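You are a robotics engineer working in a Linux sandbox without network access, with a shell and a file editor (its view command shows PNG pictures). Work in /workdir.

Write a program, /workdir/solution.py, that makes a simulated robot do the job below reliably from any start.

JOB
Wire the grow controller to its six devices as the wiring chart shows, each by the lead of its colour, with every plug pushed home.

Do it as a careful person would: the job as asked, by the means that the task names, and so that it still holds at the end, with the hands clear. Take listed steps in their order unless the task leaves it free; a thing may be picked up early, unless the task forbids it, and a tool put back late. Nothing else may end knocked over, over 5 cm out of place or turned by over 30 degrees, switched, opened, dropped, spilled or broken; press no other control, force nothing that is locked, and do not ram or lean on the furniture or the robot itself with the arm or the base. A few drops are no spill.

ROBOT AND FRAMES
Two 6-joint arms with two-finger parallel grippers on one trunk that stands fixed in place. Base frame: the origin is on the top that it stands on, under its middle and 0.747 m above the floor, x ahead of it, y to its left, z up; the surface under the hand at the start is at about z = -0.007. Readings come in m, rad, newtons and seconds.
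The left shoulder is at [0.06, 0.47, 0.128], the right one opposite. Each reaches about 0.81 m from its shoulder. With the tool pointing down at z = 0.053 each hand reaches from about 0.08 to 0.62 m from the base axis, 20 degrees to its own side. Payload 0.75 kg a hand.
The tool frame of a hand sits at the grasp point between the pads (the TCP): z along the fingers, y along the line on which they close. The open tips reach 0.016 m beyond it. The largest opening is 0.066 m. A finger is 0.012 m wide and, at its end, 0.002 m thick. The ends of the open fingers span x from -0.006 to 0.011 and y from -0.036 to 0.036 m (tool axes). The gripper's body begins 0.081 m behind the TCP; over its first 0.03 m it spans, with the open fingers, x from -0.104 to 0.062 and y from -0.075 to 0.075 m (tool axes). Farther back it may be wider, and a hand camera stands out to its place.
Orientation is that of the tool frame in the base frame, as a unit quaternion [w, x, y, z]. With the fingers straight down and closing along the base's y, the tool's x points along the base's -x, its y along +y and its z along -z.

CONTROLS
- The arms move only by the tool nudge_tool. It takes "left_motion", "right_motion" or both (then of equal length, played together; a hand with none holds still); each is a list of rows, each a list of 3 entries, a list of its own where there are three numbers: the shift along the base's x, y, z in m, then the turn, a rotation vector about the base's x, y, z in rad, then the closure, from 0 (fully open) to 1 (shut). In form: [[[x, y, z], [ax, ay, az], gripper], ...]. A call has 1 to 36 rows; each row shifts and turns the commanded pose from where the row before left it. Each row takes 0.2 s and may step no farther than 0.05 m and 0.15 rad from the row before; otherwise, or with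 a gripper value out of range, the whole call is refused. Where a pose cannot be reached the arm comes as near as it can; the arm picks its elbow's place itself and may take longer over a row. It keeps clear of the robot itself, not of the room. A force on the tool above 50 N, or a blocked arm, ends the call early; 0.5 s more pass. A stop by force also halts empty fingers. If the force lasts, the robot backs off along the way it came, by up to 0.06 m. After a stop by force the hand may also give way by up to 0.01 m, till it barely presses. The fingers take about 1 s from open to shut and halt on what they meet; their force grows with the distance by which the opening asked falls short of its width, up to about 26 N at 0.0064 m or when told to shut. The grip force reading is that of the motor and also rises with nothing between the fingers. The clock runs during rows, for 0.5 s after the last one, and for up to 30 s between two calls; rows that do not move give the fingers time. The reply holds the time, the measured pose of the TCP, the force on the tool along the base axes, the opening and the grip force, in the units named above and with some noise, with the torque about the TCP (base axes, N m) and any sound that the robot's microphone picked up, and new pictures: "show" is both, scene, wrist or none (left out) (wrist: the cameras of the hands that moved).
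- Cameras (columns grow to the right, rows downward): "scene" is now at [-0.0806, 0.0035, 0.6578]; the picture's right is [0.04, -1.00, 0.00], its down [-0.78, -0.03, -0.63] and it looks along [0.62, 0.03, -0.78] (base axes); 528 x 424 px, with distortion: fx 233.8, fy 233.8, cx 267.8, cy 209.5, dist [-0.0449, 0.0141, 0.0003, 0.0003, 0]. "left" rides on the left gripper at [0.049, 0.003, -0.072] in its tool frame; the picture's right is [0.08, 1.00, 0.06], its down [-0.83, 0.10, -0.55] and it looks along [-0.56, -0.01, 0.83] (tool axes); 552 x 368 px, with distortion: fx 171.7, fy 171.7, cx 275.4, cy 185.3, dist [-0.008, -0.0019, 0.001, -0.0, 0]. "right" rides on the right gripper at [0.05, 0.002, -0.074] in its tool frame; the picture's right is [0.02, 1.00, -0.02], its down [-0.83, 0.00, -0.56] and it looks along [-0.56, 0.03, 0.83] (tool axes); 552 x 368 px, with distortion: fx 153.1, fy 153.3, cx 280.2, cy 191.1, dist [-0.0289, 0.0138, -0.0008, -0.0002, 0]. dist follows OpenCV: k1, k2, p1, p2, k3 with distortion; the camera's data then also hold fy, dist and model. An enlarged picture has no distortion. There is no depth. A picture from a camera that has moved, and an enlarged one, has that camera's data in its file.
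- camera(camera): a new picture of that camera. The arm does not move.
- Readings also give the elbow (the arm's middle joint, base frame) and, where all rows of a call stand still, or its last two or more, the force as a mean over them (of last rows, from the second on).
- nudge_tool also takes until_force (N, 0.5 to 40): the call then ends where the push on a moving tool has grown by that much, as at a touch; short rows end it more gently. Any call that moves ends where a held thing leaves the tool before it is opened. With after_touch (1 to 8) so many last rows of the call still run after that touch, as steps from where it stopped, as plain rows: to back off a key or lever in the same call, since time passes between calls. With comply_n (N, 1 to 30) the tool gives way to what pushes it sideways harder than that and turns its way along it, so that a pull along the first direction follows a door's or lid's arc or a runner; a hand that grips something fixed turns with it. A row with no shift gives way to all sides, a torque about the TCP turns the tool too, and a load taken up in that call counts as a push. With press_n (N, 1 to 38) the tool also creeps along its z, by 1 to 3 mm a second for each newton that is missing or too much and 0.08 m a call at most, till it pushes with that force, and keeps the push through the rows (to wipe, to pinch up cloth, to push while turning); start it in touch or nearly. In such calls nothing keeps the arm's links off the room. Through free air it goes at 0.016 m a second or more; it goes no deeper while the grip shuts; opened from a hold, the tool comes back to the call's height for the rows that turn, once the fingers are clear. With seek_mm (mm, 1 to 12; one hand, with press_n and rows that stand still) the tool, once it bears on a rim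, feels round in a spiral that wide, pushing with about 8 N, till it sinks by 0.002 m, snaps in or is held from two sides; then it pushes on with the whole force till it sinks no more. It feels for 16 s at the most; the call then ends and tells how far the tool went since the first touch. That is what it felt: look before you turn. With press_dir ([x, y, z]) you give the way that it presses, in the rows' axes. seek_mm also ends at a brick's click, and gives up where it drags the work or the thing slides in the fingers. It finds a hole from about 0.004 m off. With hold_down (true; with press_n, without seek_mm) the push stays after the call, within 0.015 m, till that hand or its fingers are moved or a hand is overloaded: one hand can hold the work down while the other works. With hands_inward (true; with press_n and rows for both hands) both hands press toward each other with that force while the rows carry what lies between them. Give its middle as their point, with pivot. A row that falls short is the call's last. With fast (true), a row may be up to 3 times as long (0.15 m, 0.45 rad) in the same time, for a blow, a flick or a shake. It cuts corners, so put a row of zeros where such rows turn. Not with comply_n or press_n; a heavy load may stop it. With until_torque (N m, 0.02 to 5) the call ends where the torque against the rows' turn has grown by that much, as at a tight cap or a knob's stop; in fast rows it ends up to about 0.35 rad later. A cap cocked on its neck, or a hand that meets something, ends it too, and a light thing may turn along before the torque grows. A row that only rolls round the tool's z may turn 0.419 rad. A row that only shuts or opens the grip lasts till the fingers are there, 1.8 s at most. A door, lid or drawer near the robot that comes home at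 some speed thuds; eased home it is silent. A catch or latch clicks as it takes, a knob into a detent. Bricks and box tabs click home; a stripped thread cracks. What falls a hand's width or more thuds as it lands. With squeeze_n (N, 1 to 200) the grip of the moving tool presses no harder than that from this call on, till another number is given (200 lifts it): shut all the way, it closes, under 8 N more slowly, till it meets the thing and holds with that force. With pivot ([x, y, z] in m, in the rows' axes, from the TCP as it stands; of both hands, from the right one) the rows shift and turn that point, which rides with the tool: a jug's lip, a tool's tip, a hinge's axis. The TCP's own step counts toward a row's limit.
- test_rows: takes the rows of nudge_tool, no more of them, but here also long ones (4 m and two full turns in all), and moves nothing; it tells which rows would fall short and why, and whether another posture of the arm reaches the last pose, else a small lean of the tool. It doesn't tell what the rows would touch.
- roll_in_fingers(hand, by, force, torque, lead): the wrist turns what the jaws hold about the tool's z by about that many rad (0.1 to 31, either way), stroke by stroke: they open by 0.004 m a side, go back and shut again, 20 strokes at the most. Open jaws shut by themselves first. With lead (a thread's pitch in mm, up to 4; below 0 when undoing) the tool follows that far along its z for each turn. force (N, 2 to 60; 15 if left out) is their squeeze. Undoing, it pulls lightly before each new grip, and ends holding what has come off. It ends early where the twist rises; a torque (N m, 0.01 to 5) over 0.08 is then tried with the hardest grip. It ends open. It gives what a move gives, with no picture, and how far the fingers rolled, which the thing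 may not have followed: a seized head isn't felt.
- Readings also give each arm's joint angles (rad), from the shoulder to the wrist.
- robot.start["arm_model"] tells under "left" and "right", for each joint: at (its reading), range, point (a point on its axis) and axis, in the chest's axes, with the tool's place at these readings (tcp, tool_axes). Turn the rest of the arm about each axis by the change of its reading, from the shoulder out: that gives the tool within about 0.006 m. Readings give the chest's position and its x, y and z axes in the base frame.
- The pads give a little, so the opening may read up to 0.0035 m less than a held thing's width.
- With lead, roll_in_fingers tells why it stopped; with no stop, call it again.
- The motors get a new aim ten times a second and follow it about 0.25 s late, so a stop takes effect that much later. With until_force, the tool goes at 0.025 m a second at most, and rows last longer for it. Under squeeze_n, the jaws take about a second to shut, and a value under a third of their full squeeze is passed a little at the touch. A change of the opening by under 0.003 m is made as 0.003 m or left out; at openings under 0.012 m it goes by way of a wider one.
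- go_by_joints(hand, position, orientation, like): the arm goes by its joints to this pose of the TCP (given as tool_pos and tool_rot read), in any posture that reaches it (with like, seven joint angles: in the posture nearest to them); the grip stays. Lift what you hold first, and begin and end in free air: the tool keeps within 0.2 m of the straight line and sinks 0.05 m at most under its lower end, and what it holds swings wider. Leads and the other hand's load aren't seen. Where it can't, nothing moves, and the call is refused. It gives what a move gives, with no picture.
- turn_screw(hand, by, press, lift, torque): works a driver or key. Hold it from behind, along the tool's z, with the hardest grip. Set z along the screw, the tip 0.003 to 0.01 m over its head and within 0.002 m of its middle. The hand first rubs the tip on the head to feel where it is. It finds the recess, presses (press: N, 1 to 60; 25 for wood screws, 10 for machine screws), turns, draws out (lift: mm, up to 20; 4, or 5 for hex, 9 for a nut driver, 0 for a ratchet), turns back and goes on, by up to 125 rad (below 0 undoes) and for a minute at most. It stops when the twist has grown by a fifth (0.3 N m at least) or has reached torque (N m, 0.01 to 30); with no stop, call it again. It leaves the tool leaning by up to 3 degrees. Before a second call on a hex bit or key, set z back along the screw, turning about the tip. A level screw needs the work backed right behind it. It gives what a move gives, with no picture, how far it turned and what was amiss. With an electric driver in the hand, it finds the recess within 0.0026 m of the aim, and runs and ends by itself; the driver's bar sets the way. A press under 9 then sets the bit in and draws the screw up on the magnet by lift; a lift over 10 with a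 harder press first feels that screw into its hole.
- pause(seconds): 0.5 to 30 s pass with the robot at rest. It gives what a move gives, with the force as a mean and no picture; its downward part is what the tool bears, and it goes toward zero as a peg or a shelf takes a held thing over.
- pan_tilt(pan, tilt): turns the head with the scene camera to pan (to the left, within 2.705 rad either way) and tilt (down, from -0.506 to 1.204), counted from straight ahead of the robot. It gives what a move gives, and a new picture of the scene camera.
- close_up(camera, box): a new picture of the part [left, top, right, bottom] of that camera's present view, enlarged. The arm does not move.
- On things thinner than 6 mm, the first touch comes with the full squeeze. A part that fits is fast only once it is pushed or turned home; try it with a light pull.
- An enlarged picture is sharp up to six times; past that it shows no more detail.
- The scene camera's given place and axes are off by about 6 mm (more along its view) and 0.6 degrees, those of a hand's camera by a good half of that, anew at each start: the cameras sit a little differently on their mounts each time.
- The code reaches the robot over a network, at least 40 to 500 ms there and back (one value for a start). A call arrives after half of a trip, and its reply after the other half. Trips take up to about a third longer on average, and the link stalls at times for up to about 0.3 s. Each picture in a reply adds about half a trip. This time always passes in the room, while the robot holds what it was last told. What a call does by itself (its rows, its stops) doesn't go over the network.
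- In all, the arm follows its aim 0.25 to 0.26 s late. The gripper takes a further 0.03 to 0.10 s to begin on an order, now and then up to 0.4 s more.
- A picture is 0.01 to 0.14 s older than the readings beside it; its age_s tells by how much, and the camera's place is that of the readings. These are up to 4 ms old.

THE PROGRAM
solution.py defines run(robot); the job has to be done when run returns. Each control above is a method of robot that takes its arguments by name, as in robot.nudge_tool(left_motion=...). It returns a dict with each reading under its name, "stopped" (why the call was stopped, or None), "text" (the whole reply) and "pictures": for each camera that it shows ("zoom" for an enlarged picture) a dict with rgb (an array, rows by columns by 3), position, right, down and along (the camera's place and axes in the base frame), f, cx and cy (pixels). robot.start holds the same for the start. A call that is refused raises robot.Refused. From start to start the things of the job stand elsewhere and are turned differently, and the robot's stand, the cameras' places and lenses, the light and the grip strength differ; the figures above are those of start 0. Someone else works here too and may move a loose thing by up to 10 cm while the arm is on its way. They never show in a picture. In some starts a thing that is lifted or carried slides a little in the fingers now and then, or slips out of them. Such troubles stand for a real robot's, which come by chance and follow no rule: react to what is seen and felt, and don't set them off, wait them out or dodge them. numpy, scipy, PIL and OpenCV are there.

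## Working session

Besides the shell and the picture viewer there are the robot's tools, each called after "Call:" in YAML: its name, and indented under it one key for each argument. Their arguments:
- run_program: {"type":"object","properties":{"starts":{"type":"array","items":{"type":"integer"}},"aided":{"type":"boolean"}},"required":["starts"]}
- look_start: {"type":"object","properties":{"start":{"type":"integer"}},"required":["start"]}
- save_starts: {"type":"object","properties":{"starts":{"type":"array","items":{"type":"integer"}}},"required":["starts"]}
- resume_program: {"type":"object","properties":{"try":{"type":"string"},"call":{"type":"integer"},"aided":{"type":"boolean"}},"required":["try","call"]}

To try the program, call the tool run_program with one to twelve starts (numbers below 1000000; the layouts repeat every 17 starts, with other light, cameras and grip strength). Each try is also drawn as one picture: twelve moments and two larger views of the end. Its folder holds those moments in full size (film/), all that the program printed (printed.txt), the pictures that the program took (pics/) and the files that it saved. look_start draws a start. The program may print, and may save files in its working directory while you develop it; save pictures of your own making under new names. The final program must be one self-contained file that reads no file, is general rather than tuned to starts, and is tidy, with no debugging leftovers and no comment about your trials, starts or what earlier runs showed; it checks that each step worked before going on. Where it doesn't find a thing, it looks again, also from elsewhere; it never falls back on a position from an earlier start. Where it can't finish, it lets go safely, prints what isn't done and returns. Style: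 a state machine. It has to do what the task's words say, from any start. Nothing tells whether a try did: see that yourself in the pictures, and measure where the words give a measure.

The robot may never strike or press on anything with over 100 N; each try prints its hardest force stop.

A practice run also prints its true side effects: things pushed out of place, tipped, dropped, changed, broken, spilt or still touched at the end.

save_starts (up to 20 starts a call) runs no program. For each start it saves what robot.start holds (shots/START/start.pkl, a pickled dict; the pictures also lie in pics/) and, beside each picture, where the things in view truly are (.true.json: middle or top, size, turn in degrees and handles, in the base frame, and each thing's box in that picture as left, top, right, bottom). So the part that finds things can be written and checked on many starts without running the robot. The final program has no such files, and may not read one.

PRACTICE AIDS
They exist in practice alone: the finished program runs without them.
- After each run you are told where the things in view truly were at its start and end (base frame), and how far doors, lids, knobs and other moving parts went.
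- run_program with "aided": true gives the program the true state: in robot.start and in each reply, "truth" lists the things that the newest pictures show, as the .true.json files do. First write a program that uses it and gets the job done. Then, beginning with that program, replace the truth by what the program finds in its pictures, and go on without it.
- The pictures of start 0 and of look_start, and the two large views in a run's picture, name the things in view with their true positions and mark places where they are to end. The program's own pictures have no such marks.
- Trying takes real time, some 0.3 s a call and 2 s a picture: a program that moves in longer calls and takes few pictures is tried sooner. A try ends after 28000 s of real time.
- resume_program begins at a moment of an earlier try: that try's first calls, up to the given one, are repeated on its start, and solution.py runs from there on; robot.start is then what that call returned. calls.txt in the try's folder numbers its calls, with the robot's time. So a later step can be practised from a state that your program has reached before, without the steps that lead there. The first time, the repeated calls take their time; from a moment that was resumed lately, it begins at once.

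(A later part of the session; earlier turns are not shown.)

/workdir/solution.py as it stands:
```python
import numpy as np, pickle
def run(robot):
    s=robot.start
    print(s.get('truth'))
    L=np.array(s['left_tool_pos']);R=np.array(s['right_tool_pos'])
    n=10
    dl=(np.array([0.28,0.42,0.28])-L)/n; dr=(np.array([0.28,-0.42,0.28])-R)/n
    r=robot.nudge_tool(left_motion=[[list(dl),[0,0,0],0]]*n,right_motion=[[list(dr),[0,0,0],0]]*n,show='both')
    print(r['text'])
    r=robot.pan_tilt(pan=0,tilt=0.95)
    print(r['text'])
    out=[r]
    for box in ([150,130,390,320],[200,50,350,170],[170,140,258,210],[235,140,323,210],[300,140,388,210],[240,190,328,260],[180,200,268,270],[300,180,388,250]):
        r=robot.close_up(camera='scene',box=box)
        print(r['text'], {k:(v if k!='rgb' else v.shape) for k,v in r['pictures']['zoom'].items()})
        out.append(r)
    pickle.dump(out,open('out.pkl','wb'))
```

Call:
run_program:
  starts: [0]
  aided: true

```text
start 0: the program ran to its end; ended at 5 s after 10 calls; force stops 0; side effects: none; picture: runs/003_start0/film.png
truly, at the start (base frame, m): red lead middle [0.209, 0.208, -0.004]; red plug middle [0.293, 0.205, 0.0], turned -121.0 degrees; red plug middle [0.31, 0.166, 0.0], turned -103.0 degrees; blue lead middle [0.286, -0.073, -0.003]; blue plug middle [0.392, -0.015, 0.0], turned -71.0 degrees; blue plug middle [0.369, -0.122, 0.0], turned -97.0 degrees; yellow lead middle [0.248, 0.368, -0.004]; yellow plug middle [0.338, 0.303, 0.0], turned -138.0 degrees; yellow plug middle [0.289, 0.293, 0.0], turned -127.0 degrees; black lead middle [0.359, -0.281, -0.004]; black plug middle [0.441, -0.217, 0.0], turned -62.0 degrees; black plug middle [0.439, -0.245, 0.0], turned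 -41.0 degrees; white lead middle [0.295, 0.056, -0.004]; white plug middle [0.388, 0.079, 0.0], turned -99.0 degrees; white plug middle [0.399, 0.032, 0.0], turned -90.0 degrees; green lead middle [0.328, -0.122, -0.004]
truly, at the end (base frame, m): red lead middle [0.209, 0.208, -0.004]; red plug middle [0.293, 0.205, 0.0], turned -121.0 degrees; red plug middle [0.31, 0.166, 0.0], turned -103.0 degrees; blue lead middle [0.286, -0.073, -0.003]; blue plug middle [0.392, -0.015, 0.0], turned -71.0 degrees; blue plug middle [0.369, -0.122, 0.0], turned -97.0 degrees; yellow lead middle [0.248, 0.368, -0.004]; yellow plug middle [0.338, 0.303, 0.0], turned -138.0 degrees; yellow plug middle [0.289, 0.293, 0.0], turned -127.0 degrees; black lead middle [0.359, -0.281, -0.004]; black plug middle [0.441, -0.217, 0.0], turned -62.0 degrees; black plug middle [0.439, -0.245, 0.0], turned -41.0 degrees; white lead middle [0.295, 0.056, -0.004]; white plug middle [0.388, 0.079, 0.0], turned -99.0 degrees; white plug middle [0.399, 0.032, 0.0], turned -90.0 degrees; green lead middle [0.328, -0.122, -0.004]
[-8.140e-01,  7.000e-04, -5.809e-01]), 'along': array([ 5.809e-01, -5.000e-04, -8.140e-01]), 'f': 504.8, 'cx': 259.2, 'cy': 178.0, 'age_s': 0.044, 'rgb': (425, 528, 3)}
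3.44 times; it has an f, cx and cy of its own {'position': array([-8.390e-02, -1.000e-04,  6.535e-01]), 'right': array([-8.e-04, -1.e+00,  0.e+00]), 'down': array([-8.140e-01,  7.000e-04, -5.809e-01]), 'along': array([ 5.809e-01, -5.000e-04, -8.140e-01]), 'f': 803.8, 'cx': 238.5, 'cy': 560.9, 'age_s': 0.044, 'rgb': (425, 528, 3)}
5.92 times; it has an f, cx and cy of its own {'position': array([-8.390e-02, -1.000e-04,  6.535e-01]), 'right': array([-8.e-04, -1.e+00,  0.e+00]), 'down': array([-8.140e-01,  7.000e-04, -5.809e-01]), 'along': array([ 5.809e-01, -5.000e-04, -8.140e-01]), 'f': 1384.9, 'cx': 586.1, 'cy': 419.2, 'age_s': 0.044, 'rgb': (425, 528, 3)}
5.97 times; it has an f, cx and cy of its own {'position': array([-8.390e-02, -1.000e-04,  6.535e-01]), 'right': array([-8.e-04, -1.e+00,  0.e+00]), 'down': array([-8.140e-01,  7.000e-04, -5.809e-01]), 'along': array([ 5.809e-01, -5.000e-04, -8.140e-01]), 'f': 1395.5, 'cx': 196.6, 'cy': 419.5, 'age_s': 0.044, 'rgb': (425, 528, 3)}
5.88 times; it has an f, cx and cy of its own {'position': array([-8.390e-02, -1.000e-04,  6.535e-01]), 'right': array([-8.e-04, -1.e+00,  0.e+00]), 'down': array([-8.140e-01,  7.000e-04, -5.809e-01]), 'along': array([ 5.809e-01, -5.000e-04, -8.140e-01]), 'f': 1375.8, 'cx': -189.6, 'cy': 418.3, 'age_s': 0.044, 'rgb': (425, 528, 3)}
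5.97 times; it has an f, cx and cy of its own {'position': array([-8.390e-02, -1.000e-04,  6.535e-01]), 'right': array([-8.e-04, -1.e+00,  0.e+00]), 'down': array([-8.140e-01,  7.000e-04, -5.809e-01]), 'along': array([ 5.809e-01, -5.000e-04, -8.140e-01]), 'f': 1396.9, 'cx': 166.4, 'cy': 119.3, 'age_s': 0.034, 'rgb': (425, 528, 3)}
5.95 times; it has an f, cx and cy of its own {'position': array([-8.390e-02, -1.000e-04,  6.535e-01]), 'right': array([-8.e-04, -1.e+00,  0.e+00]), 'down': array([-8.140e-01,  7.000e-04, -5.809e-01]), 'along': array([ 5.809e-01, -5.000e-04, -8.140e-01]), 'f': 1390.2, 'cx': 526.9, 'cy': 59.5, 'age_s': 0.045, 'rgb': (425, 528, 3)}
5.91 times; it has an f, cx and cy of its own {'position': array([-8.390e-02, -1.000e-04,  6.535e-01]), 'right': array([-8.e-04, -1.e+00,  0.e+00]), 'down': array([-8.140e-01,  7.000e-04, -5.809e-01]), 'along': array([ 5.809e-01, -5.000e-04, -8.140e-01]), 'f': 1381.0, 'cx': -190.3, 'cy': 179.6, 'age_s': 0.045, 'rgb': (425, 528, 3)}
```

```bash
cd /workdir && ls -R runs/003_start0 && head -c 6000 runs/003_start0/printed.txt | tail -c 3000; cat runs/003_start0/calls.txt; cat > dev/mont.py <<'EOF'
import sys,cv2,numpy as np
def mont(ims,cols=3,labels=None):
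    h=max(i.shape[0] for i in ims);w=max(i.shape[1] for i in ims)
    rows=(len(ims)+cols-1)//cols
    g=np.zeros((rows*h,cols*w,3),np.uint8)
    for k,i in enumerate(ims):
        r,c=divmod(k,cols); g[r*h:r*h+i.shape[0],c*w:c*w+i.shape[1]]=i
        if labels: cv2.putText(g,str(labels[k]),(c*w+3,r*h+14),0,0.5,(255,0,255),1)
    return g
if __name__=='__main__':
    out,cols=sys.argv[1],int(sys.argv[2]); fs=sys.argv[3:]
    cv2.imwrite(out,mont([cv2.imread(f) for f in fs],cols,[f.split('/')[-1][:-4] for f in fs]))
EOF
python3 dev/mont.py dev/m.png 3 $(ls runs/003_start0/pics/*.png | tail -9)
```

```text
runs/003_start0:
calls.txt
film
film.png
out.pkl
pics
printed.txt
solution.py

runs/003_start0/film:
00_0s.png
01_0s.png
02_3s.png
03_3s.png
04_3s.png
05_3s.png
06_4s.png
07_4s.png
08_4s.png
09_4s.png
10_5s.png
11_5s.png

runs/003_start0/pics:
000_left.json
000_left.png
000_right.json
000_right.png
000_scene.json
000_scene.png
001_left.json
001_left.png
001_right.json
001_right.png
001_scene.json
001_scene.png
002_scene.json
002_scene.png
003_zoom.json
003_zoom.png
004_zoom.json
004_zoom.png
005_zoom.json
005_zoom.png
006_zoom.json
006_zoom.png
007_zoom.json
007_zoom.png
008_zoom.json
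008_zoom.png
009_zoom.json
009_zoom.png
010_zoom.json
010_zoom.png
right_joint angles: [0.218, -0.401, 0.0, 1.778, 0.002, 1.77, 0.215]
right_elbow: [-0.001, -0.483, 0.4271]
left joints allow a turn about the tool's z of: [3.142, -2.793]
right joints allow a turn about the tool's z of: [2.793, -3.142]
chest position: [0.0, -0.0001, 0.1279]
chest axes: [[1.0, 0.0, 0.0], [0.0, 1.0, 0.0], [0.0, 0.0, 1.0]]
head pan, tilt: [0.044, 0.895]
time: 3.8
left_tool_pos: [0.2832, 0.4182, 0.2824]
left_tool_rot: [-0.006, -0.001, 1.0, -0.001]
left_wrist_force: [9.1, -3.6, 5.6]
left_torque: [0.03, -0.35, 0.09]
left_grip_width: 0.0659
left_finger_force: 0.1
left_joint angles: [0.225, -0.405, 0.0, 1.791, 0.003, 1.768, 0.225]
left_elbow: [-0.0022, 0.4841, 0.4271]
right_tool_pos: [0.2848, -0.4206, 0.285]
right_tool_rot: [-0.004, 0.0, 1.0, 0.001]
right_wrist_force: [10.4, 2.7, 5.1]
right_torque: [-0.03, -0.47, -0.05]
right_grip_width: 0.0659
right_finger_force: 0.0
right_joint angles: [0.215, -0.403, 0.0, 1.78, 0.002, 1.77, 0.215]
right_elbow: [-0.001, -0.483, 0.4271]
chest position: [0.0, -0.0001, 0.1279]
chest axes: [[1.0, 0.0, 0.0], [0.0, 1.0, 0.0], [0.0, 0.0, 1.0]]
head pan, tilt: [0.0, 0.951]
2.16 times; it has an f, cx and cy of its own {'position': array([-8.390e-02, -1.000e-04,  6.535e-01]), 'right': array([-8.e-04, -1.e+00,  0.e+00]), 'down': array([-8.140e-01,  7.000e-04, -5.809e-01]), 'along': array([ 5.809e-01, -5.000e-04, -8.140e-01]), 'f': 504.8, 'cx': 259.2, 'cy': 178.0, 'age_s': 0.044, 'rgb': (425, 528, 3)}
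3.44 times; it has an f, cx and cy of its own {'position': array([-8.390e-02, -1.000e-04,  6.535e-01]), 'right': array([-8.e-04, -1.e+00,  0.e+00]), 'down': array([-8.140e-01,  7.000e-04, -5.809e-01]), 'along': array([ 5.809e-01, -5.000e-04, -8.140e-01]), 'f': 803.8, 'cx': 238.5, 'cy': 560.9, 'age_s': 0.044, 'rgb': (425, 528, 3)}
5.92 times; it has an f, cx and cy of its own {'position': array([-8.390e-02, -1.000e-04,  6.535e-01]), 'right': array([-8.e-04, -1.e+00,  0.e+00]), 'down': array([-8.140e-01,  7.000e-04, -5.809e-01]), 'along': array([ 5.809e-01, -5.000e-04, -8.140e-01]), 'f': 1384.9, 'cx': 586.1, 'cy': 419.2, 'age_s': 0.044, 'rgb': (425, 528, 3)}
5.97 times; it has an f, cx and cy of its own {'position': array([-8.390e-02, -1.000e-04,  6.535e-01]), 'right': array([-8.e-04, -1.e+00,  0.e+00]), 'down': array([-8.140e-01,  7.000e-04, -5.809e-01]), 'along': array([ 5.809e-01, -5.000e-04, -8.140e-01]), 'f': 1395.5, 'cx': 196.6, 'cy': 419.5, 'age_s': 0.044, 'rgb': (425, 528, 3)}
5.88 times; it has an f, cx and cy of its own {'position': array([-8.390e-02, -1.000e-04,  6.535e-01]), 'right': array([-8.e-04, -1.e+00,  0.e+00]), 'down': array([-8.140e-01,  7.000e-04, -5.809e-01]), 'along': array([ 5.809e-01, -5.000e-04, -8.140e-01]), 'f': 1375.8, 'cx': -189.6, 'cy': 418.3, 'age_s': 0.044, 'rgb': (425, 528, 3)}
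5.97 times; it has an f, cx and cy of its own {'position': array([-8.390e-02, -1.000e-04,  6.535e-01]), 'right': array([-8.e-04, -1.e+00,  0.e+00]), 'down': array([-8.140e-01,  7.000e-04, -5.809e-01]), 'along':1 2.6 s nudge_tool
2 3.8 s pan_tilt
3 3.9 s close_up
4 4.0 s close_up
5 4.1 s close_up
6 4.2 s close_up
7 4.3 s close_up
8 4.4 s close_up
9 4.5 s close_up
10 4.6 s close_up
```

View /workdir/dev/m.png

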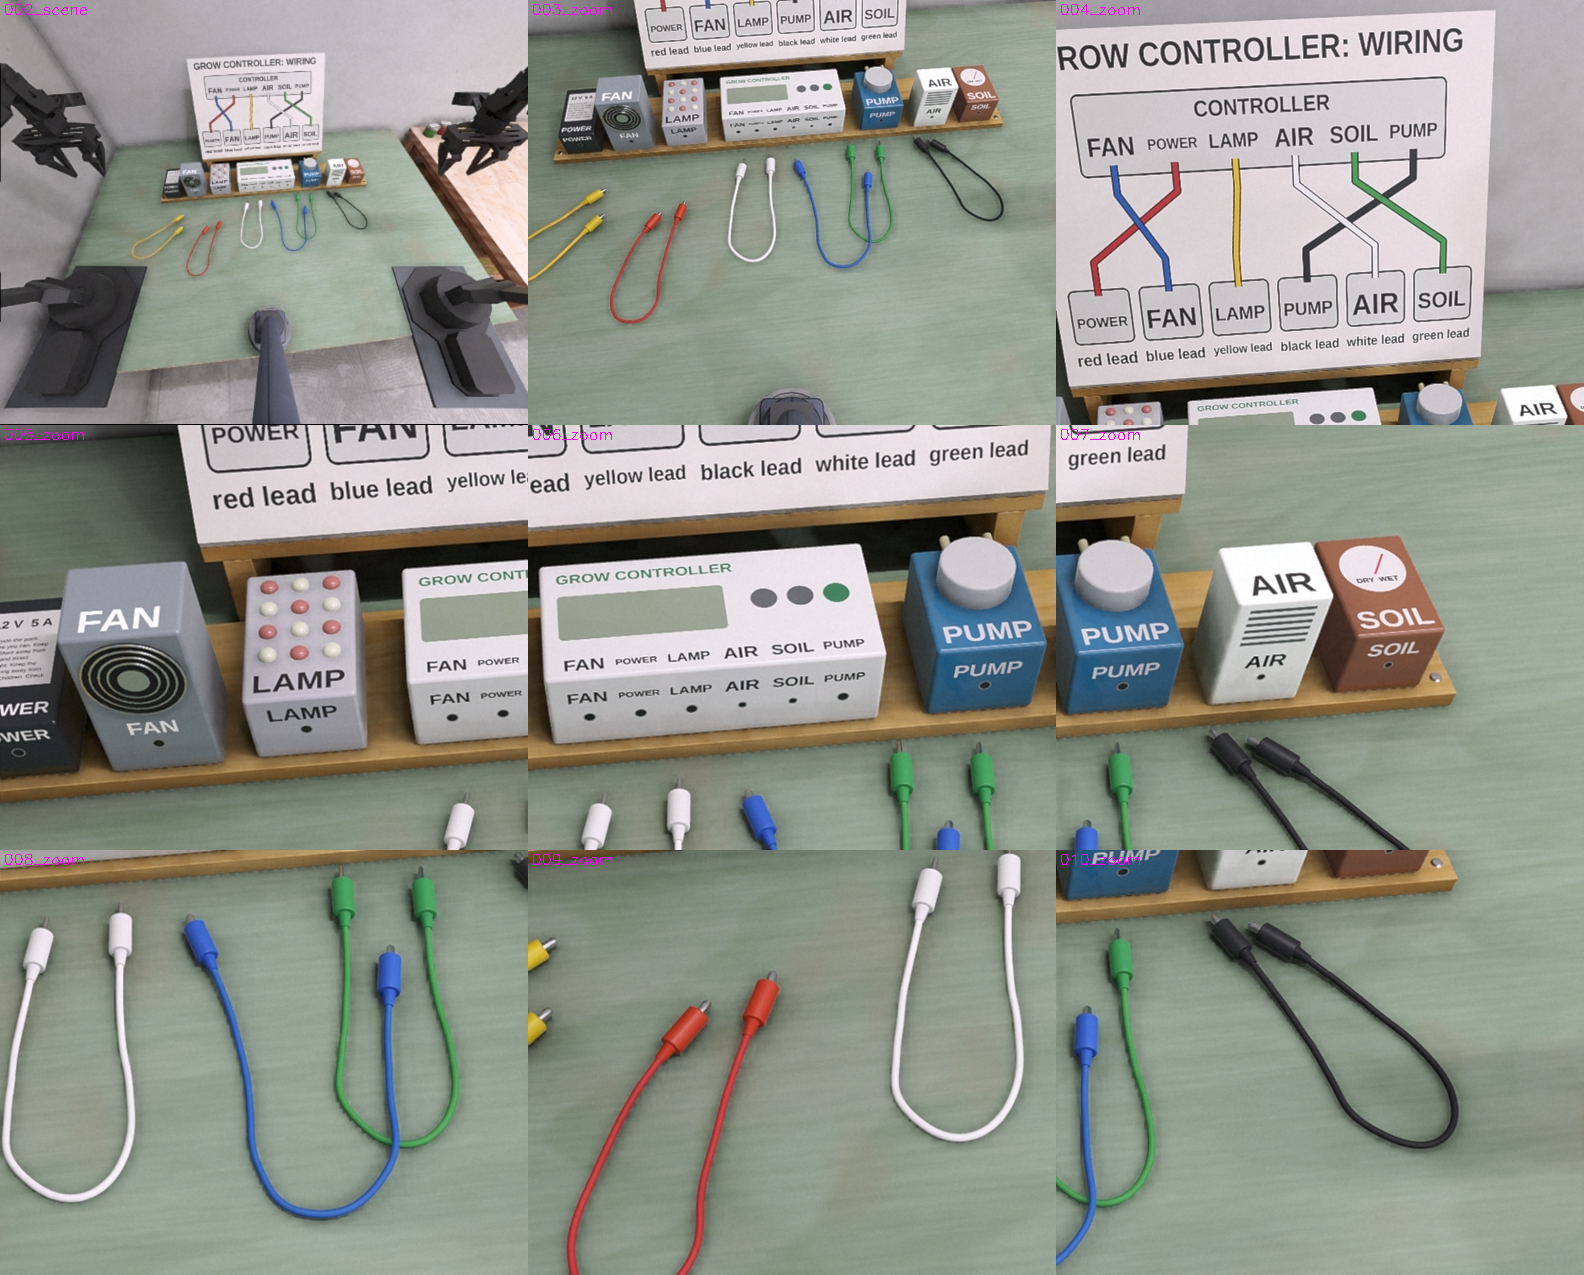

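Call:
save_starts:
  starts: [17,34,51,18,35,52,1700,170017,999,4242,77777,500003]

```text
shots/17: start.pkl, pics/000_scene.true.json, pics/000_right.true.json, pics/000_left.true.json
shots/34: start.pkl, pics/000_scene.true.json, pics/000_right.true.json, pics/000_left.true.json
shots/51: start.pkl, pics/000_scene.true.json, pics/000_right.true.json, pics/000_left.true.json
shots/18: start.pkl, pics/000_scene.true.json, pics/000_right.true.json, pics/000_left.true.json
shots/35: start.pkl, pics/000_scene.true.json, pics/000_right.true.json, pics/000_left.true.json
shots/52: start.pkl, pics/000_scene.true.json, pics/000_right.true.json, pics/000_left.true.json
shots/1700: start.pkl, pics/000_scene.true.json, pics/000_right.true.json, pics/000_left.true.json
shots/170017: start.pkl, pics/000_scene.true.json, pics/000_right.true.json, pics/000_left.true.json
shots/999: start.pkl, pics/000_scene.true.json, pics/000_right.true.json, pics/000_left.true.json
shots/4242: start.pkl, pics/000_scene.true.json, pics/000_right.true.json, pics/000_left.true.json
shots/77777: start.pkl, pics/000_scene.true.json, pics/000_right.true.json, pics/000_left.true.json
shots/500003: start.pkl, pics/000_scene.true.json, pics/000_right.true.json, pics/000_left.true.json
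```

```bash
cd /workdir && python3 -c "
import pickle, numpy as np, cv2, json,sys
sys.path.insert(0,'dev')
from mont import mont
ims=[];S=[17, 34, 51, 18, 35, 52, 1700, 170017, 999, 4242, 77777, 500003]
for s in S:
    d=pickle.load(open(f'shots/{s}/start.pkl','rb'))
    ims.append(d['pictures']['scene']['rgb'][:320,60:470,::-1].copy())
cv2.imwrite('dev/m.png',mont(ims,3,[f'{s} ({s%17})' for s in S]))
for s in list(range(17))+S:
    th=json.load(open(f'shots/{s}/pics/000_scene.true.json'))['things']
    pl=[t for t in th if 'plug' in t['name']]
    print(s,s%17,pl[0]['size'],pl[0]['foot_top_z'][0],' '.join('%s(%.0f,%.0f,%d)'%(t['name'][:3],100*t['centre'][0],100*t['centre'][1],t['yaw']+90) for t in pl))
"
```

```text
0 0 [0.013, 0.013, 0.043] -0.007 red(29,20,-31) red(31,17,-13) blu(39,-2,19) blu(37,-12,-7) yel(34,30,-48) yel(29,29,-37) bla(44,-22,28) bla(44,-24,49) whi(39,8,-9) whi(40,3,0)
1 1 [0.014, 0.014, 0.044] -0.001 red(24,20,-20) red(20,14,-63) blu(31,-2,-11) blu(25,-11,-29) yel(32,27,-41) yel(24,25,-73) bla(30,-24,0) bla(28,-30,-6) whi(25,10,18) whi(26,6,16)
2 2 [0.014, 0.014, 0.045] -0.005 red(29,16,-35) red(27,15,1) blu(32,0,-22) blu(28,-4,-29) yel(27,34,20) yel(25,26,17) bla(24,-18,-7) bla(23,-23,-8) whi(32,12,29) whi(28,11,16)
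3 3 [0.013, 0.013, 0.043] -0.001 red(33,11,-15) red(31,6,-17) blu(32,-12,-14) blu(31,-15,5) yel(35,16,-89) yel(36,14,-73) bla(27,-31,-31) bla(22,-34,-28) whi(27,3,-39) whi(25,-2,-37)
4 4 [0.013, 0.013, 0.042] -0.007 red(25,19,-4) red(26,9,-36) blu(19,1,-38) blu(16,-2,-38) yel(30,29,-10) yel(23,22,-37) bla(14,-23,4) bla(17,-29,4) whi(21,12,4) whi(17,10,45)
5 5 [0.013, 0.013, 0.043] -0.009 red(28,12,48) red(32,7,37) blu(33,-6,3) blu(28,-18,-48) yel(35,16,-72) yel(32,13,-63) bla(23,-30,-56) bla(18,-32,-50) whi(36,0,-26) whi(34,-4,-26)
6 6 [0.014, 0.014, 0.045] 0.0 red(16,17,5) red(14,9,-16) blu(17,-7,-16) blu(19,-10,7) yel(27,29,1) yel(28,31,-17) bla(15,-24,0) bla(20,-30,-2) whi(26,9,-20) whi(19,2,-23)
7 7 [0.014, 0.014, 0.044] -0.01 red(28,9,-14) red(25,4,-16) blu(32,-9,6) blu(32,-12,26) yel(29,17,-78) yel(26,15,-84) bla(29,-34,-54) bla(22,-38,-75) whi(31,2,48) whi(33,-2,27)
8 8 [0.014, 0.014, 0.045] -0.01 red(42,22,-50) red(33,19,-38) blu(36,-2,-42) blu(33,-6,-42) yel(39,33,-5) yel(38,24,-15) bla(28,-23,-4) bla(31,-25,10) whi(33,7,-60) whi(31,6,-44)
9 9 [0.013, 0.013, 0.044] -0.005 red(38,15,-2) red(36,7,-7) blu(28,-8,-9) blu(25,-14,-41) yel(34,30,-58) yel(29,25,-62) bla(29,-28,56) bla(32,-33,57) whi(27,4,9) whi(25,-3,4)
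10 10 [0.013, 0.013, 0.043] -0.006 red(25,13,2) red(27,5,-10) blu(22,-5,5) blu(22,-10,5) yel(31,26,22) yel(33,19,4) bla(22,-31,-41) bla(20,-34,-53) whi(28,-0,-12) whi(27,-3,-5)
11 11 [0.013, 0.013, 0.043] -0.008 red(28,22,-6) red(28,18,-6) blu(27,1,25) blu(27,-3,34) yel(18,36,30) yel(22,29,32) bla(19,-7,14) bla(22,-22,1) whi(27,13,-18) whi(30,12,16)
12 12 [0.014, 0.014, 0.044] -0.004 red(34,7,-4) red(32,2,-19) blu(22,-10,-29) blu(19,-12,-16) yel(30,22,-2) yel(23,13,-85) bla(20,-32,-31) bla(17,-35,-32) whi(32,-4,-30) whi(29,-6,-18)
13 13 [0.014, 0.014, 0.045] -0.004 red(24,20,2) red(24,16,2) blu(29,-1,5) blu(26,-8,-21) yel(7,28,50) yel(14,24,28) bla(24,-23,-13) bla(20,-26,-24) whi(23,7,26) whi(25,7,45)
14 14 [0.013, 0.013, 0.043] -0.004 red(25,18,-23) red(26,15,-10) blu(30,0,6) blu(32,-2,13) yel(18,30,56) yel(27,24,22) bla(34,-16,27) bla(39,-25,1) whi(33,12,4) whi(33,7,6)
15 15 [0.013, 0.013, 0.042] -0.002 red(32,16,-1) red(30,6,-22) blu(17,-6,51) blu(21,-15,44) yel(33,26,-32) yel(28,22,-36) bla(22,-29,-18) bla(22,-31,-19) whi(31,-2,-45) whi(26,-3,-33)
16 16 [0.013, 0.013, 0.043] -0.009 red(26,18,5) red(24,13,6) blu(31,2,16) blu(34,-0,25) yel(25,33,-15) yel(24,29,4) bla(30,-19,47) bla(34,-27,39) whi(35,14,-6) whi(35,9,-6)
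17 0 [0.013, 0.013, 0.043] -0.007 red(29,20,-31) red(31,17,-13) blu(39,-2,19) blu(37,-12,-7) yel(34,30,-48) yel(29,29,-40) bla(44,-22,29) bla(44,-25,51) whi(39,8,-10) whi(40,3,0)
34 0 [0.013, 0.013, 0.043] -0.007 red(30,21,-28) red(31,17,-12) blu(39,-2,19) blu(37,-12,-8) yel(34,30,-48) yel(29,29,-40) bla(44,-22,28) bla(45,-24,45) whi(39,8,-9) whi(40,3,0)
51 0 [0.013, 0.013, 0.043] -0.007 red(29,20,-33) red(31,17,-13) blu(39,-2,20) blu(37,-12,-6) yel(34,30,-48) yel(29,29,-37) bla(44,-22,28) bla(44,-24,49) whi(39,8,-10) whi(40,3,1)
18 1 [0.014, 0.014, 0.044] -0.001 red(24,20,-20) red(20,14,-64) blu(31,-2,-11) blu(25,-11,-30) yel(32,27,-41) yel(25,25,-69) bla(30,-24,0) bla(28,-30,-5) whi(25,10,18) whi(26,6,16)
35 1 [0.014, 0.014, 0.044] -0.001 red(24,20,-18) red(20,14,-65) blu(31,-2,-9) blu(23,-10,-20) yel(32,28,-41) yel(25,25,-66) bla(31,-24,0) bla(27,-30,-3) whi(25,10,18) whi(26,6,16)
52 1 [0.014, 0.014, 0.044] -0.001 red(24,20,-19) red(20,14,-66) blu(31,-2,-9) blu(23,-9,-16) yel(32,28,-40) yel(25,26,-62) bla(31,-24,1) bla(27,-30,0) whi(25,10,18) whi(26,6,16)
1700 0 [0.013, 0.013, 0.043] -0.007 red(29,20,-30) red(31,17,-13) blu(39,-2,19) blu(37,-12,-7) yel(34,30,-48) yel(29,29,-39) bla(44,-22,28) bla(44,-24,48) whi(39,8,-9) whi(40,3,0)
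170017 0 [0.013, 0.013, 0.043] -0.007 red(30,21,-28) red(31,17,-12) blu(39,-2,19) blu(37,-12,-8) yel(34,30,-48) yel(29,29,-41) bla(44,-22,28) bla(44,-24,46) whi(39,8,-9) whi(40,3,0)
999 13 [0.014, 0.014, 0.045] -0.004 red(24,20,2) red(24,16,2) blu(29,-2,4) blu(26,-8,-17) yel(7,28,49) yel(14,24,28) bla(23,-24,-17) bla(20,-26,-22) whi(23,7,25) whi(25,7,44)
4242 9 [0.013, 0.013, 0.044] -0.005 red(38,15,-3) red(36,7,-7) blu(28,-8,-9) blu(25,-14,-41) yel(34,30,-58) yel(30,25,-61) bla(29,-28,57) bla(32,-33,56) whi(27,4,9) whi(25,-3,5)
77777 2 [0.014, 0.014, 0.045] -0.005 red(29,16,-35) red(27,15,1) blu(32,0,-23) blu(28,-4,-30) yel(27,34,20) yel(25,26,17) bla(24,-18,-7) bla(23,-23,-8) whi(32,12,29) whi(28,11,15)
500003 16 [0.013, 0.013, 0.043] -0.009 red(26,18,6) red(24,14,6) blu(31,2,14) blu(34,-0,24) yel(25,33,-16) yel(24,29,4) bla(30,-19,47) bla(34,-27,40) whi(35,14,-6) whi(35,9,-6)
```

View /workdir/dev/m.png

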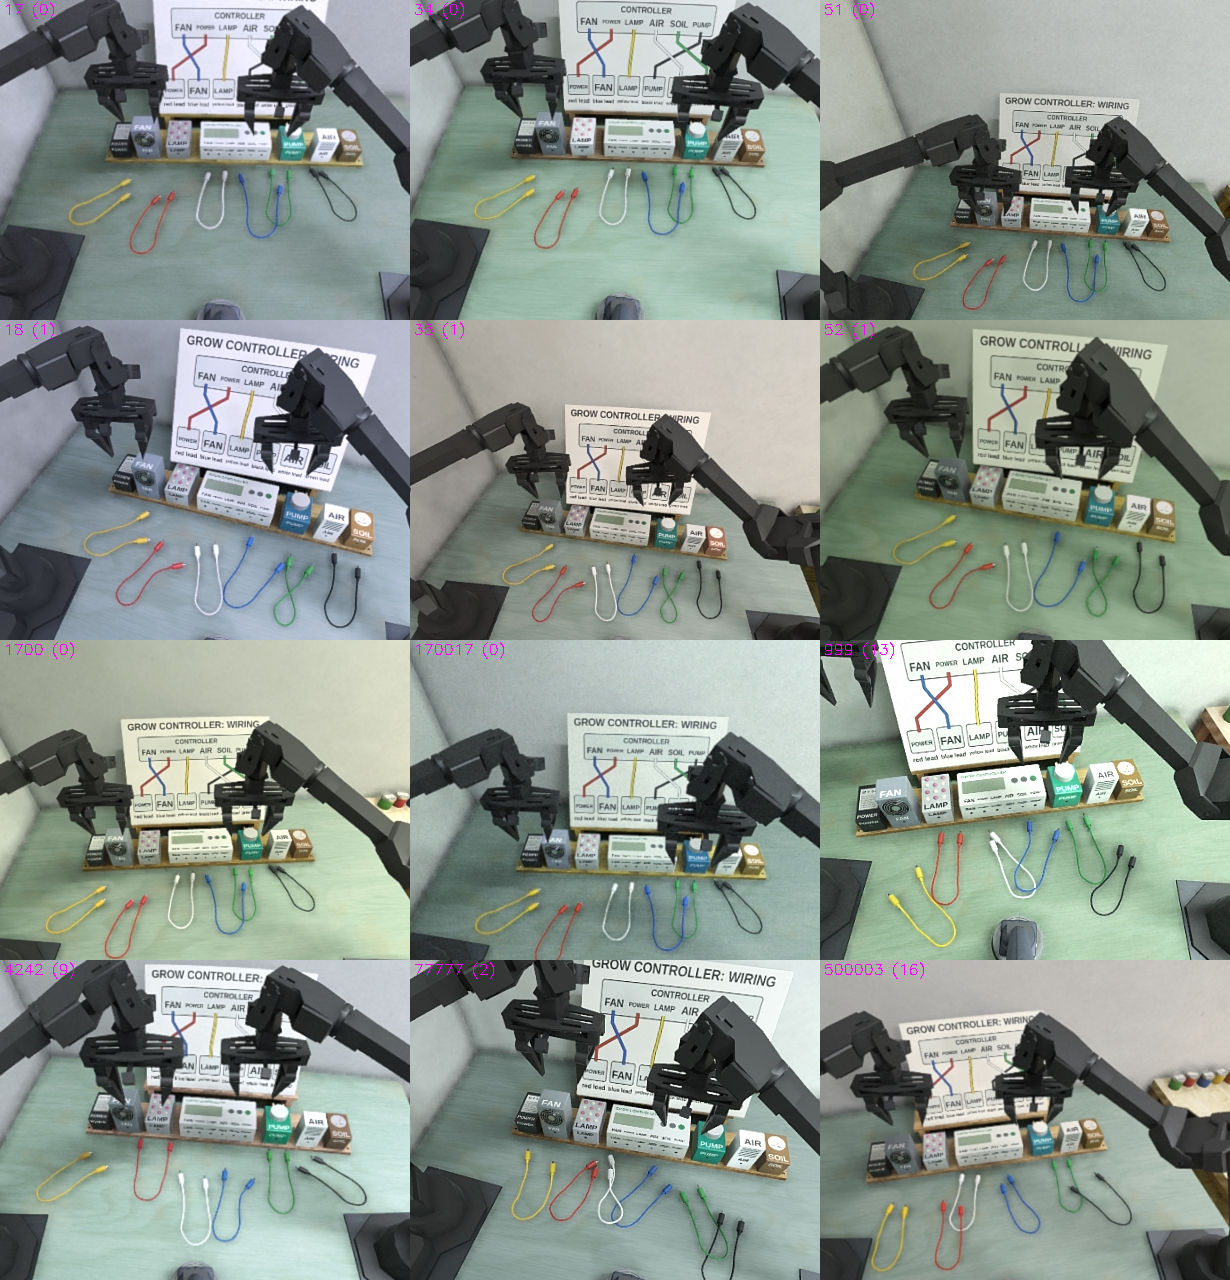

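```bash
cd /workdir
cat > dev/base0.py <<'EOF'
import numpy as np, pickle, time, cv2
from scipy.spatial.transform import Rotation as Rot
def q2R(q): return Rot.from_quat([q[1],q[2],q[3],q[0]]).as_matrix()
DOWN=np.diag([-1.,1,-1])
def toolR(yaw,tilt,roll=0): return (Rot.from_euler('z',yaw)*Rot.from_euler('x',roll)*Rot.from_euler('y',-tilt)).as_matrix()@DOWN
LOG=[]
class Arm:
    def __init__(s,robot,side,r=None):
        s.robot=robot;s.side=side;r=r or robot.start;s.r=r
        s.p=np.array(r[side+'_tool_pos']);s.R=q2R(r[side+'_tool_rot']);s.g=0
    def pos(s): return np.array(s.r[s.side+'_tool_pos'])
    def rot(s): return q2R(s.r[s.side+'_tool_rot'])
    def move(s,p=None,R=None,g=None,step=0.03,n=None,hold=0,tag='',**kw):
        p=s.p if p is None else np.array(p,float);R=s.R if R is None else R
        if g is not None:s.g=g
        rv=Rot.from_matrix(R@s.R.T).as_rotvec();d=p-s.p
        n=n or int(max(1,np.ceil(np.linalg.norm(d)/step),np.ceil(np.linalg.norm(rv)/0.14)))
        rows=[[list(d/n),list(rv/n),s.g]]*n+[[[0,0,0],[0,0,0],s.g]]*hold
        t=time.time()
        s.r=s.robot.nudge_tool(**{s.side+'_motion':rows},**kw)
        s.p=p;s.R=R
        s.show(tag+' %.1fs'%(time.time()-t))
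        LOG.append((tag,s.side,s.r))
        return s.r
    def show(s,tag):
        r=s.r;k=s.side
        print(tag,'t',r['time'],'pos',r[k+'_tool_pos'],'err',np.round(1000*(s.pos()-s.p),1),np.round(np.degrees(Rot.from_matrix(s.rot()@s.R.T).as_rotvec()),1),'F',r[k+'_wrist_force'],'w',r[k+'_grip_width'],r[k+'_finger_force'],r['stopped'] or '')
    def zoom(s,tag,pt=(0,0,0),half=0.25,cam=None):
        c=s.robot.start['pictures'][s.side];st=s.robot.start
        P=np.array(st[s.side+'_tool_pos'])+q2R(st[s.side+'_tool_rot'])@np.array(pt)-c['position']
        z=P@c['along'];u=c['cx']+c['f']*(P@c['right'])/z;v=c['cy']+c['f']*(P@c['down'])/z
        h=half*c['f']
        r=s.robot.close_up(camera=s.side,box=[u-1.5*h,v-h,u+1.5*h,v+h])
        LOG.append((tag,s.side,dict(s.r,**{'pictures':r['pictures'],'keys':list(r.keys()),'truth':r.get('truth')})))
        return r
def plugs(r,col): 
    t=r['truth']; t=t['things'] if isinstance(t,dict) else t
    return [x for x in t if x['name']==col+' plug']
def save(): pickle.dump(LOG,open('log.pkl','wb'))
EOF
cat dev/base0.py - > solution.py <<'EOF'
def run(robot):
    try: main(robot)
    finally: save()
def main(robot):
    L=Arm(robot,'left');R=Arm(robot,'right')
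    R.move([0.28,-0.42,0.28],tag='park')
    pl=plugs(robot.start,'red')[1]
    c=np.array(pl['centre']);yaw=np.radians(pl['yaw']+90);tilt=np.radians(15)
    Rt=toolR(yaw,tilt)
    L.move(c+[0,0,0.06],Rt,g=1,hold=3,tag='above',show='both'); r=L.zoom('closed',half=0.3); print(r.keys())
    L.move(g=0.55,hold=3,tag='open',show='wrist'); L.zoom('open',half=0.3)
    L.move(c+[0,0,0.03],tag='low',step=0.01); L.zoom('low',half=0.3)
    L.move(c+[0,0,0.012],tag='at',step=0.005); L.zoom('at',half=0.3)
    L.move(g=1,tag='close'); L.zoom('closed',half=0.3)
    r=L.move(c+[0,0,0.06],tag='lift',show='both'); print(plugs(r,'red')); L.zoom('lift',half=0.3)
    r=L.move([0.40,0.14,0.05],toolR(0,tilt),tag='near',show='both'); print(plugs(r,'red')); L.zoom('near',pt=(-0.02,0,0.01),half=0.4)
    r=L.move([0.44,0.14,0.04],toolR(0,tilt),tag='near',show='both'); print(plugs(r,'red')); L.zoom('near',pt=(-0.02,0,0.01),half=0.4)
    print(r['text'])
    R.move([0.38,-0.12,0.12],toolR(np.pi/2,np.radians(40)),tag='side',show='wrist'); R.zoom('side',pt=(-0.02,0,0.01),half=0.5)
EOF
```

```text
(no output)
```

Call:
run_program:
  starts: [0]
  aided: true

```text
start 0: the program ran to its end; ended at 18 s after 19 calls; force stops 0; side effects: gc red lead b is still touched; picture: runs/005_start0/film.png
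truly, at the start (base frame, m): red lead middle [0.209, 0.208, -0.004]; red plug middle [0.293, 0.205, 0.0], turned -121.0 degrees; red plug middle [0.31, 0.166, 0.0], turned -103.0 degrees; blue lead middle [0.286, -0.073, -0.003]; blue plug middle [0.392, -0.015, 0.0], turned -71.0 degrees; blue plug middle [0.369, -0.122, 0.0], turned -97.0 degrees; yellow lead middle [0.248, 0.368, -0.004]; yellow plug middle [0.338, 0.303, 0.0], turned -138.0 degrees; yellow plug middle [0.289, 0.293, 0.0], turned -127.0 degrees; black lead middle [0.359, -0.281, -0.004]; black plug middle [0.441, -0.217, 0.0], turned -62.0 degrees; black plug middle [0.439, -0.245, 0.0], turned -41.0 degrees; white lead middle [0.295, 0.056, -0.004]; white plug middle [0.388, 0.079, 0.0], turned -99.0 degrees; white plug middle [0.399, 0.032, 0.0], turned -90.0 degrees; green lead middle [0.328, -0.122, -0.004]
truly, at the end (base frame, m): red lead middle [0.305, 0.127, -0.002]; red plug middle [0.324, 0.227, 0.0], turned -44.0 degrees; red plug middle [0.422, 0.137, 0.016], turned -87.0 degrees; blue lead middle [0.286, -0.073, -0.003]; blue plug middle [0.392, -0.015, 0.0], turned -71.0 degrees; blue plug middle [0.369, -0.122, 0.0], turned -97.0 degrees; yellow lead middle [0.248, 0.368, -0.004]; yellow plug middle [0.338, 0.303, 0.0], turned -138.0 degrees; yellow plug middle [0.289, 0.293, 0.0], turned -127.0 degrees; black lead middle [0.359, -0.281, -0.004]; black plug middle [0.439, -0.245, 0.0], turned -41.0 degrees; white lead middle [0.296, 0.056, -0.004]; white plug middle [0.388, 0.079, 0.0], turned -99.0 degrees; white plug middle [0.399, 0.032, 0.0], turned -90.0 degrees; green lead middle [0.328, -0.122, -0.004]; green plug middle [0.427, -0.1, 0.0], turned -91.0 degrees
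[0.3092, 0.1677, 0.0369] err [-0.8  1.7  6.9] [-0.9 -0.3  0. ] F [1.7, -1.2, 5.6] w 0.0301 0.1 
at 0.9s t 9.9 pos [0.3088, 0.1676, 0.0185] err [-1.2  1.6  6.5] [-0.7 -0.3 -0.3] F [-0.8, 0.6, 3.9] w 0.0301 0.0 
close 1.3s t 11.2 pos [0.3085, 0.1678, 0.0173] err [-1.5  1.8  5.3] [-0.7 -0.2 -0.4] F [-0.9, -1.8, 5.1] w 0.0117 26.0 
lift 2.6s t 12.2 pos [0.3063, 0.1714, 0.0496] err [ -3.7   5.4 -10.4] [ 0.7  1.  -0.2] F [-0.7, -0.1, -8.1] w 0.0117 26.2 
[{'name': 'red plug', 'centre': [0.295, 0.206, 0.0], 'size': [0.013, 0.013, 0.043], 'yaw': -119.0, 'tilt': 90, 'foot_top_z': [-0.008, 0.007]}, {'name': 'red plug', 'centre': [0.307, 0.169, 0.032], 'size': [0.013, 0.013, 0.043], 'yaw': -101.0, 'tilt': 89, 'foot_top_z': [0.025, 0.039]}]
near 3.4s t 13.8 pos [0.3936, 0.142, 0.0519] err [-6.4  2.   1.9] [-0.4  0.2 -0.6] F [-8.5, 9.9, -0.7] w 0.0117 26.4 
[{'name': 'red plug', 'centre': [0.319, 0.221, 0.0], 'size': [0.013, 0.013, 0.043], 'yaw': -57.0, 'tilt': 90, 'foot_top_z': [-0.008, 0.008]}, {'name': 'red plug', 'centre': [0.395, 0.141, 0.034], 'size': [0.013, 0.013, 0.043], 'yaw': -89.0, 'tilt': 90, 'foot_top_z': [0.027, 0.041]}]
near 3.3s t 14.9 pos [0.4215, 0.1376, 0.0352] err [-18.5  -2.4  -4.8] [ 0.2  1.8 -0.8] F [-25.3, 14.7, -0.6] w 0.0114 26.3 
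[{'name': 'red plug', 'centre': [0.324, 0.227, 0.0], 'size': [0.013, 0.013, 0.043], 'yaw': -44.0, 'tilt': 90, 'foot_top_z': [-0.007, 0.007]}, {'name': 'red plug', 'centre': [0.422, 0.137, 0.016], 'size': [0.013, 0.013, 0.043], 'yaw': -87.0, 'tilt': 132, 'foot_top_z': [-0.003, 0.035]}]
time: 14.9
left_tool_pos: [0.4215, 0.1376, 0.0352]
left_tool_rot: [0.115, 0.007, 0.993, 0.001]
left_wrist_force: [-25.3, 14.7, -0.6]
left_torque: [-0.13, -0.18, -0.09]
left_grip_width: 0.0114
left_finger_force: 26.3
left_joint angles: [0.812, 0.48, 0.0, 1.564, -0.204, 0.948, 0.904]
left_elbow: [0.1921, 0.3309, 0.3661]
right_tool_pos: [0.2835, -0.4217, 0.2831]
right_tool_rot: [-0.003, 0.0, 1.0, 0.0]
right_wrist_force: [10.5, 4.1, 5.7]
right_torque: [-0.03, -0.46, -0.07]
right_grip_width: 0.0659
right_finger_force: 0.1
right_joint angles: [0.209, -0.408, 0.0, 1.792, 0.002, 1.766, 0.211]
right_elbow: [-0.0028, -0.4829, 0.4268]
left joints allow a turn about the tool's z of: [3.84, -2.094]
chest position: [0.0, -0.0001, 0.1279]
chest axes: [[1.0, 0.0, 0.0], [0.0, 1.0, 0.0], [0.0, 0.0, 1.0]]
head pan, tilt: [0.044, 0.895]
side 3.9s t 18.2 pos [0.3765, -0.1262, 0.1235] err [-3.5 -6.2  3.5] [-0.3  1.6  0.4] F [-10.3, -8.0, 0.4] w 0.0659 0.1
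```

```bash
cd /workdir && head -7 runs/005_start0/printed.txt | cut -c1-600; ls runs/005_start0/pics/*.png | xargs -n1 basename | tr '\n' ' '; cd runs/005_start0/pics; python3 /workdir/dev/mont.py /workdir/dev/m.png 3 $(ls *zoom.png) $(ls *left.png | sed -n '2p;5p') $(ls *scene.png | tail -1)
```

```text
park 1.9s t 2.8 pos [0.2841, -0.4206, 0.2834] err [ 4.1 -0.6  3.4] [ 0.6 -0.1  0.1] F [11.5, 3.9, 5.4] w 0.0659 0.1 
above 2.4s t 5.1 pos [0.31, 0.1687, 0.0663] err [0.  2.7 6.3] [-0.7 -0.2 -0.2] F [2.1, -1.6, 5.8] w 0.0 20.3 
dict_keys(['stopped', 'text', '3.56 times; it has an f, cx and cy of its own', 'truth', 'pictures'])
open 1.5s t 7.1 pos [0.3101, 0.1682, 0.0664] err [0.1 2.2 6.4] [-0.9 -0.3  0. ] F [1.3, -2.5, 5.2] w 0.0301 0.0 
low 0.8s t 8.4 pos [0.3092, 0.1677, 0.0369] err [-0.8  1.7  6.9] [-0.9 -0.3  0. ] F [1.7, -1.2, 5.6] w 0.0301 0.1 
at 0.9s t 9.9 pos [0.3088, 0.1676, 0.0185] err [-1.2  1.6  6.5] [-0.7 -0.3 -0.3] F [-0.8, 0.6, 3.9] w 0.0301 0.0 
close 1.3s t 11.2 pos [0.3085, 0.1678, 0.0173] err [-1.5  1.8  5.3] [-0.7 -0.2 -0.4] F [-0.9, -1.8, 5.1] w 0.0117 26.0 
000_left.png 000_right.png 000_scene.png 002_left.png 002_scene.png 003_zoom.png 004_left.png 005_zoom.png 007_zoom.png 009_zoom.png 012_zoom.png 013_left.png 013_scene.png 014_zoom.png 015_left.png 015_scene.png 016_zoom.png 017_left.png 017_scene.png 018_zoom.png 019_right.png 020_zoom.png 
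```

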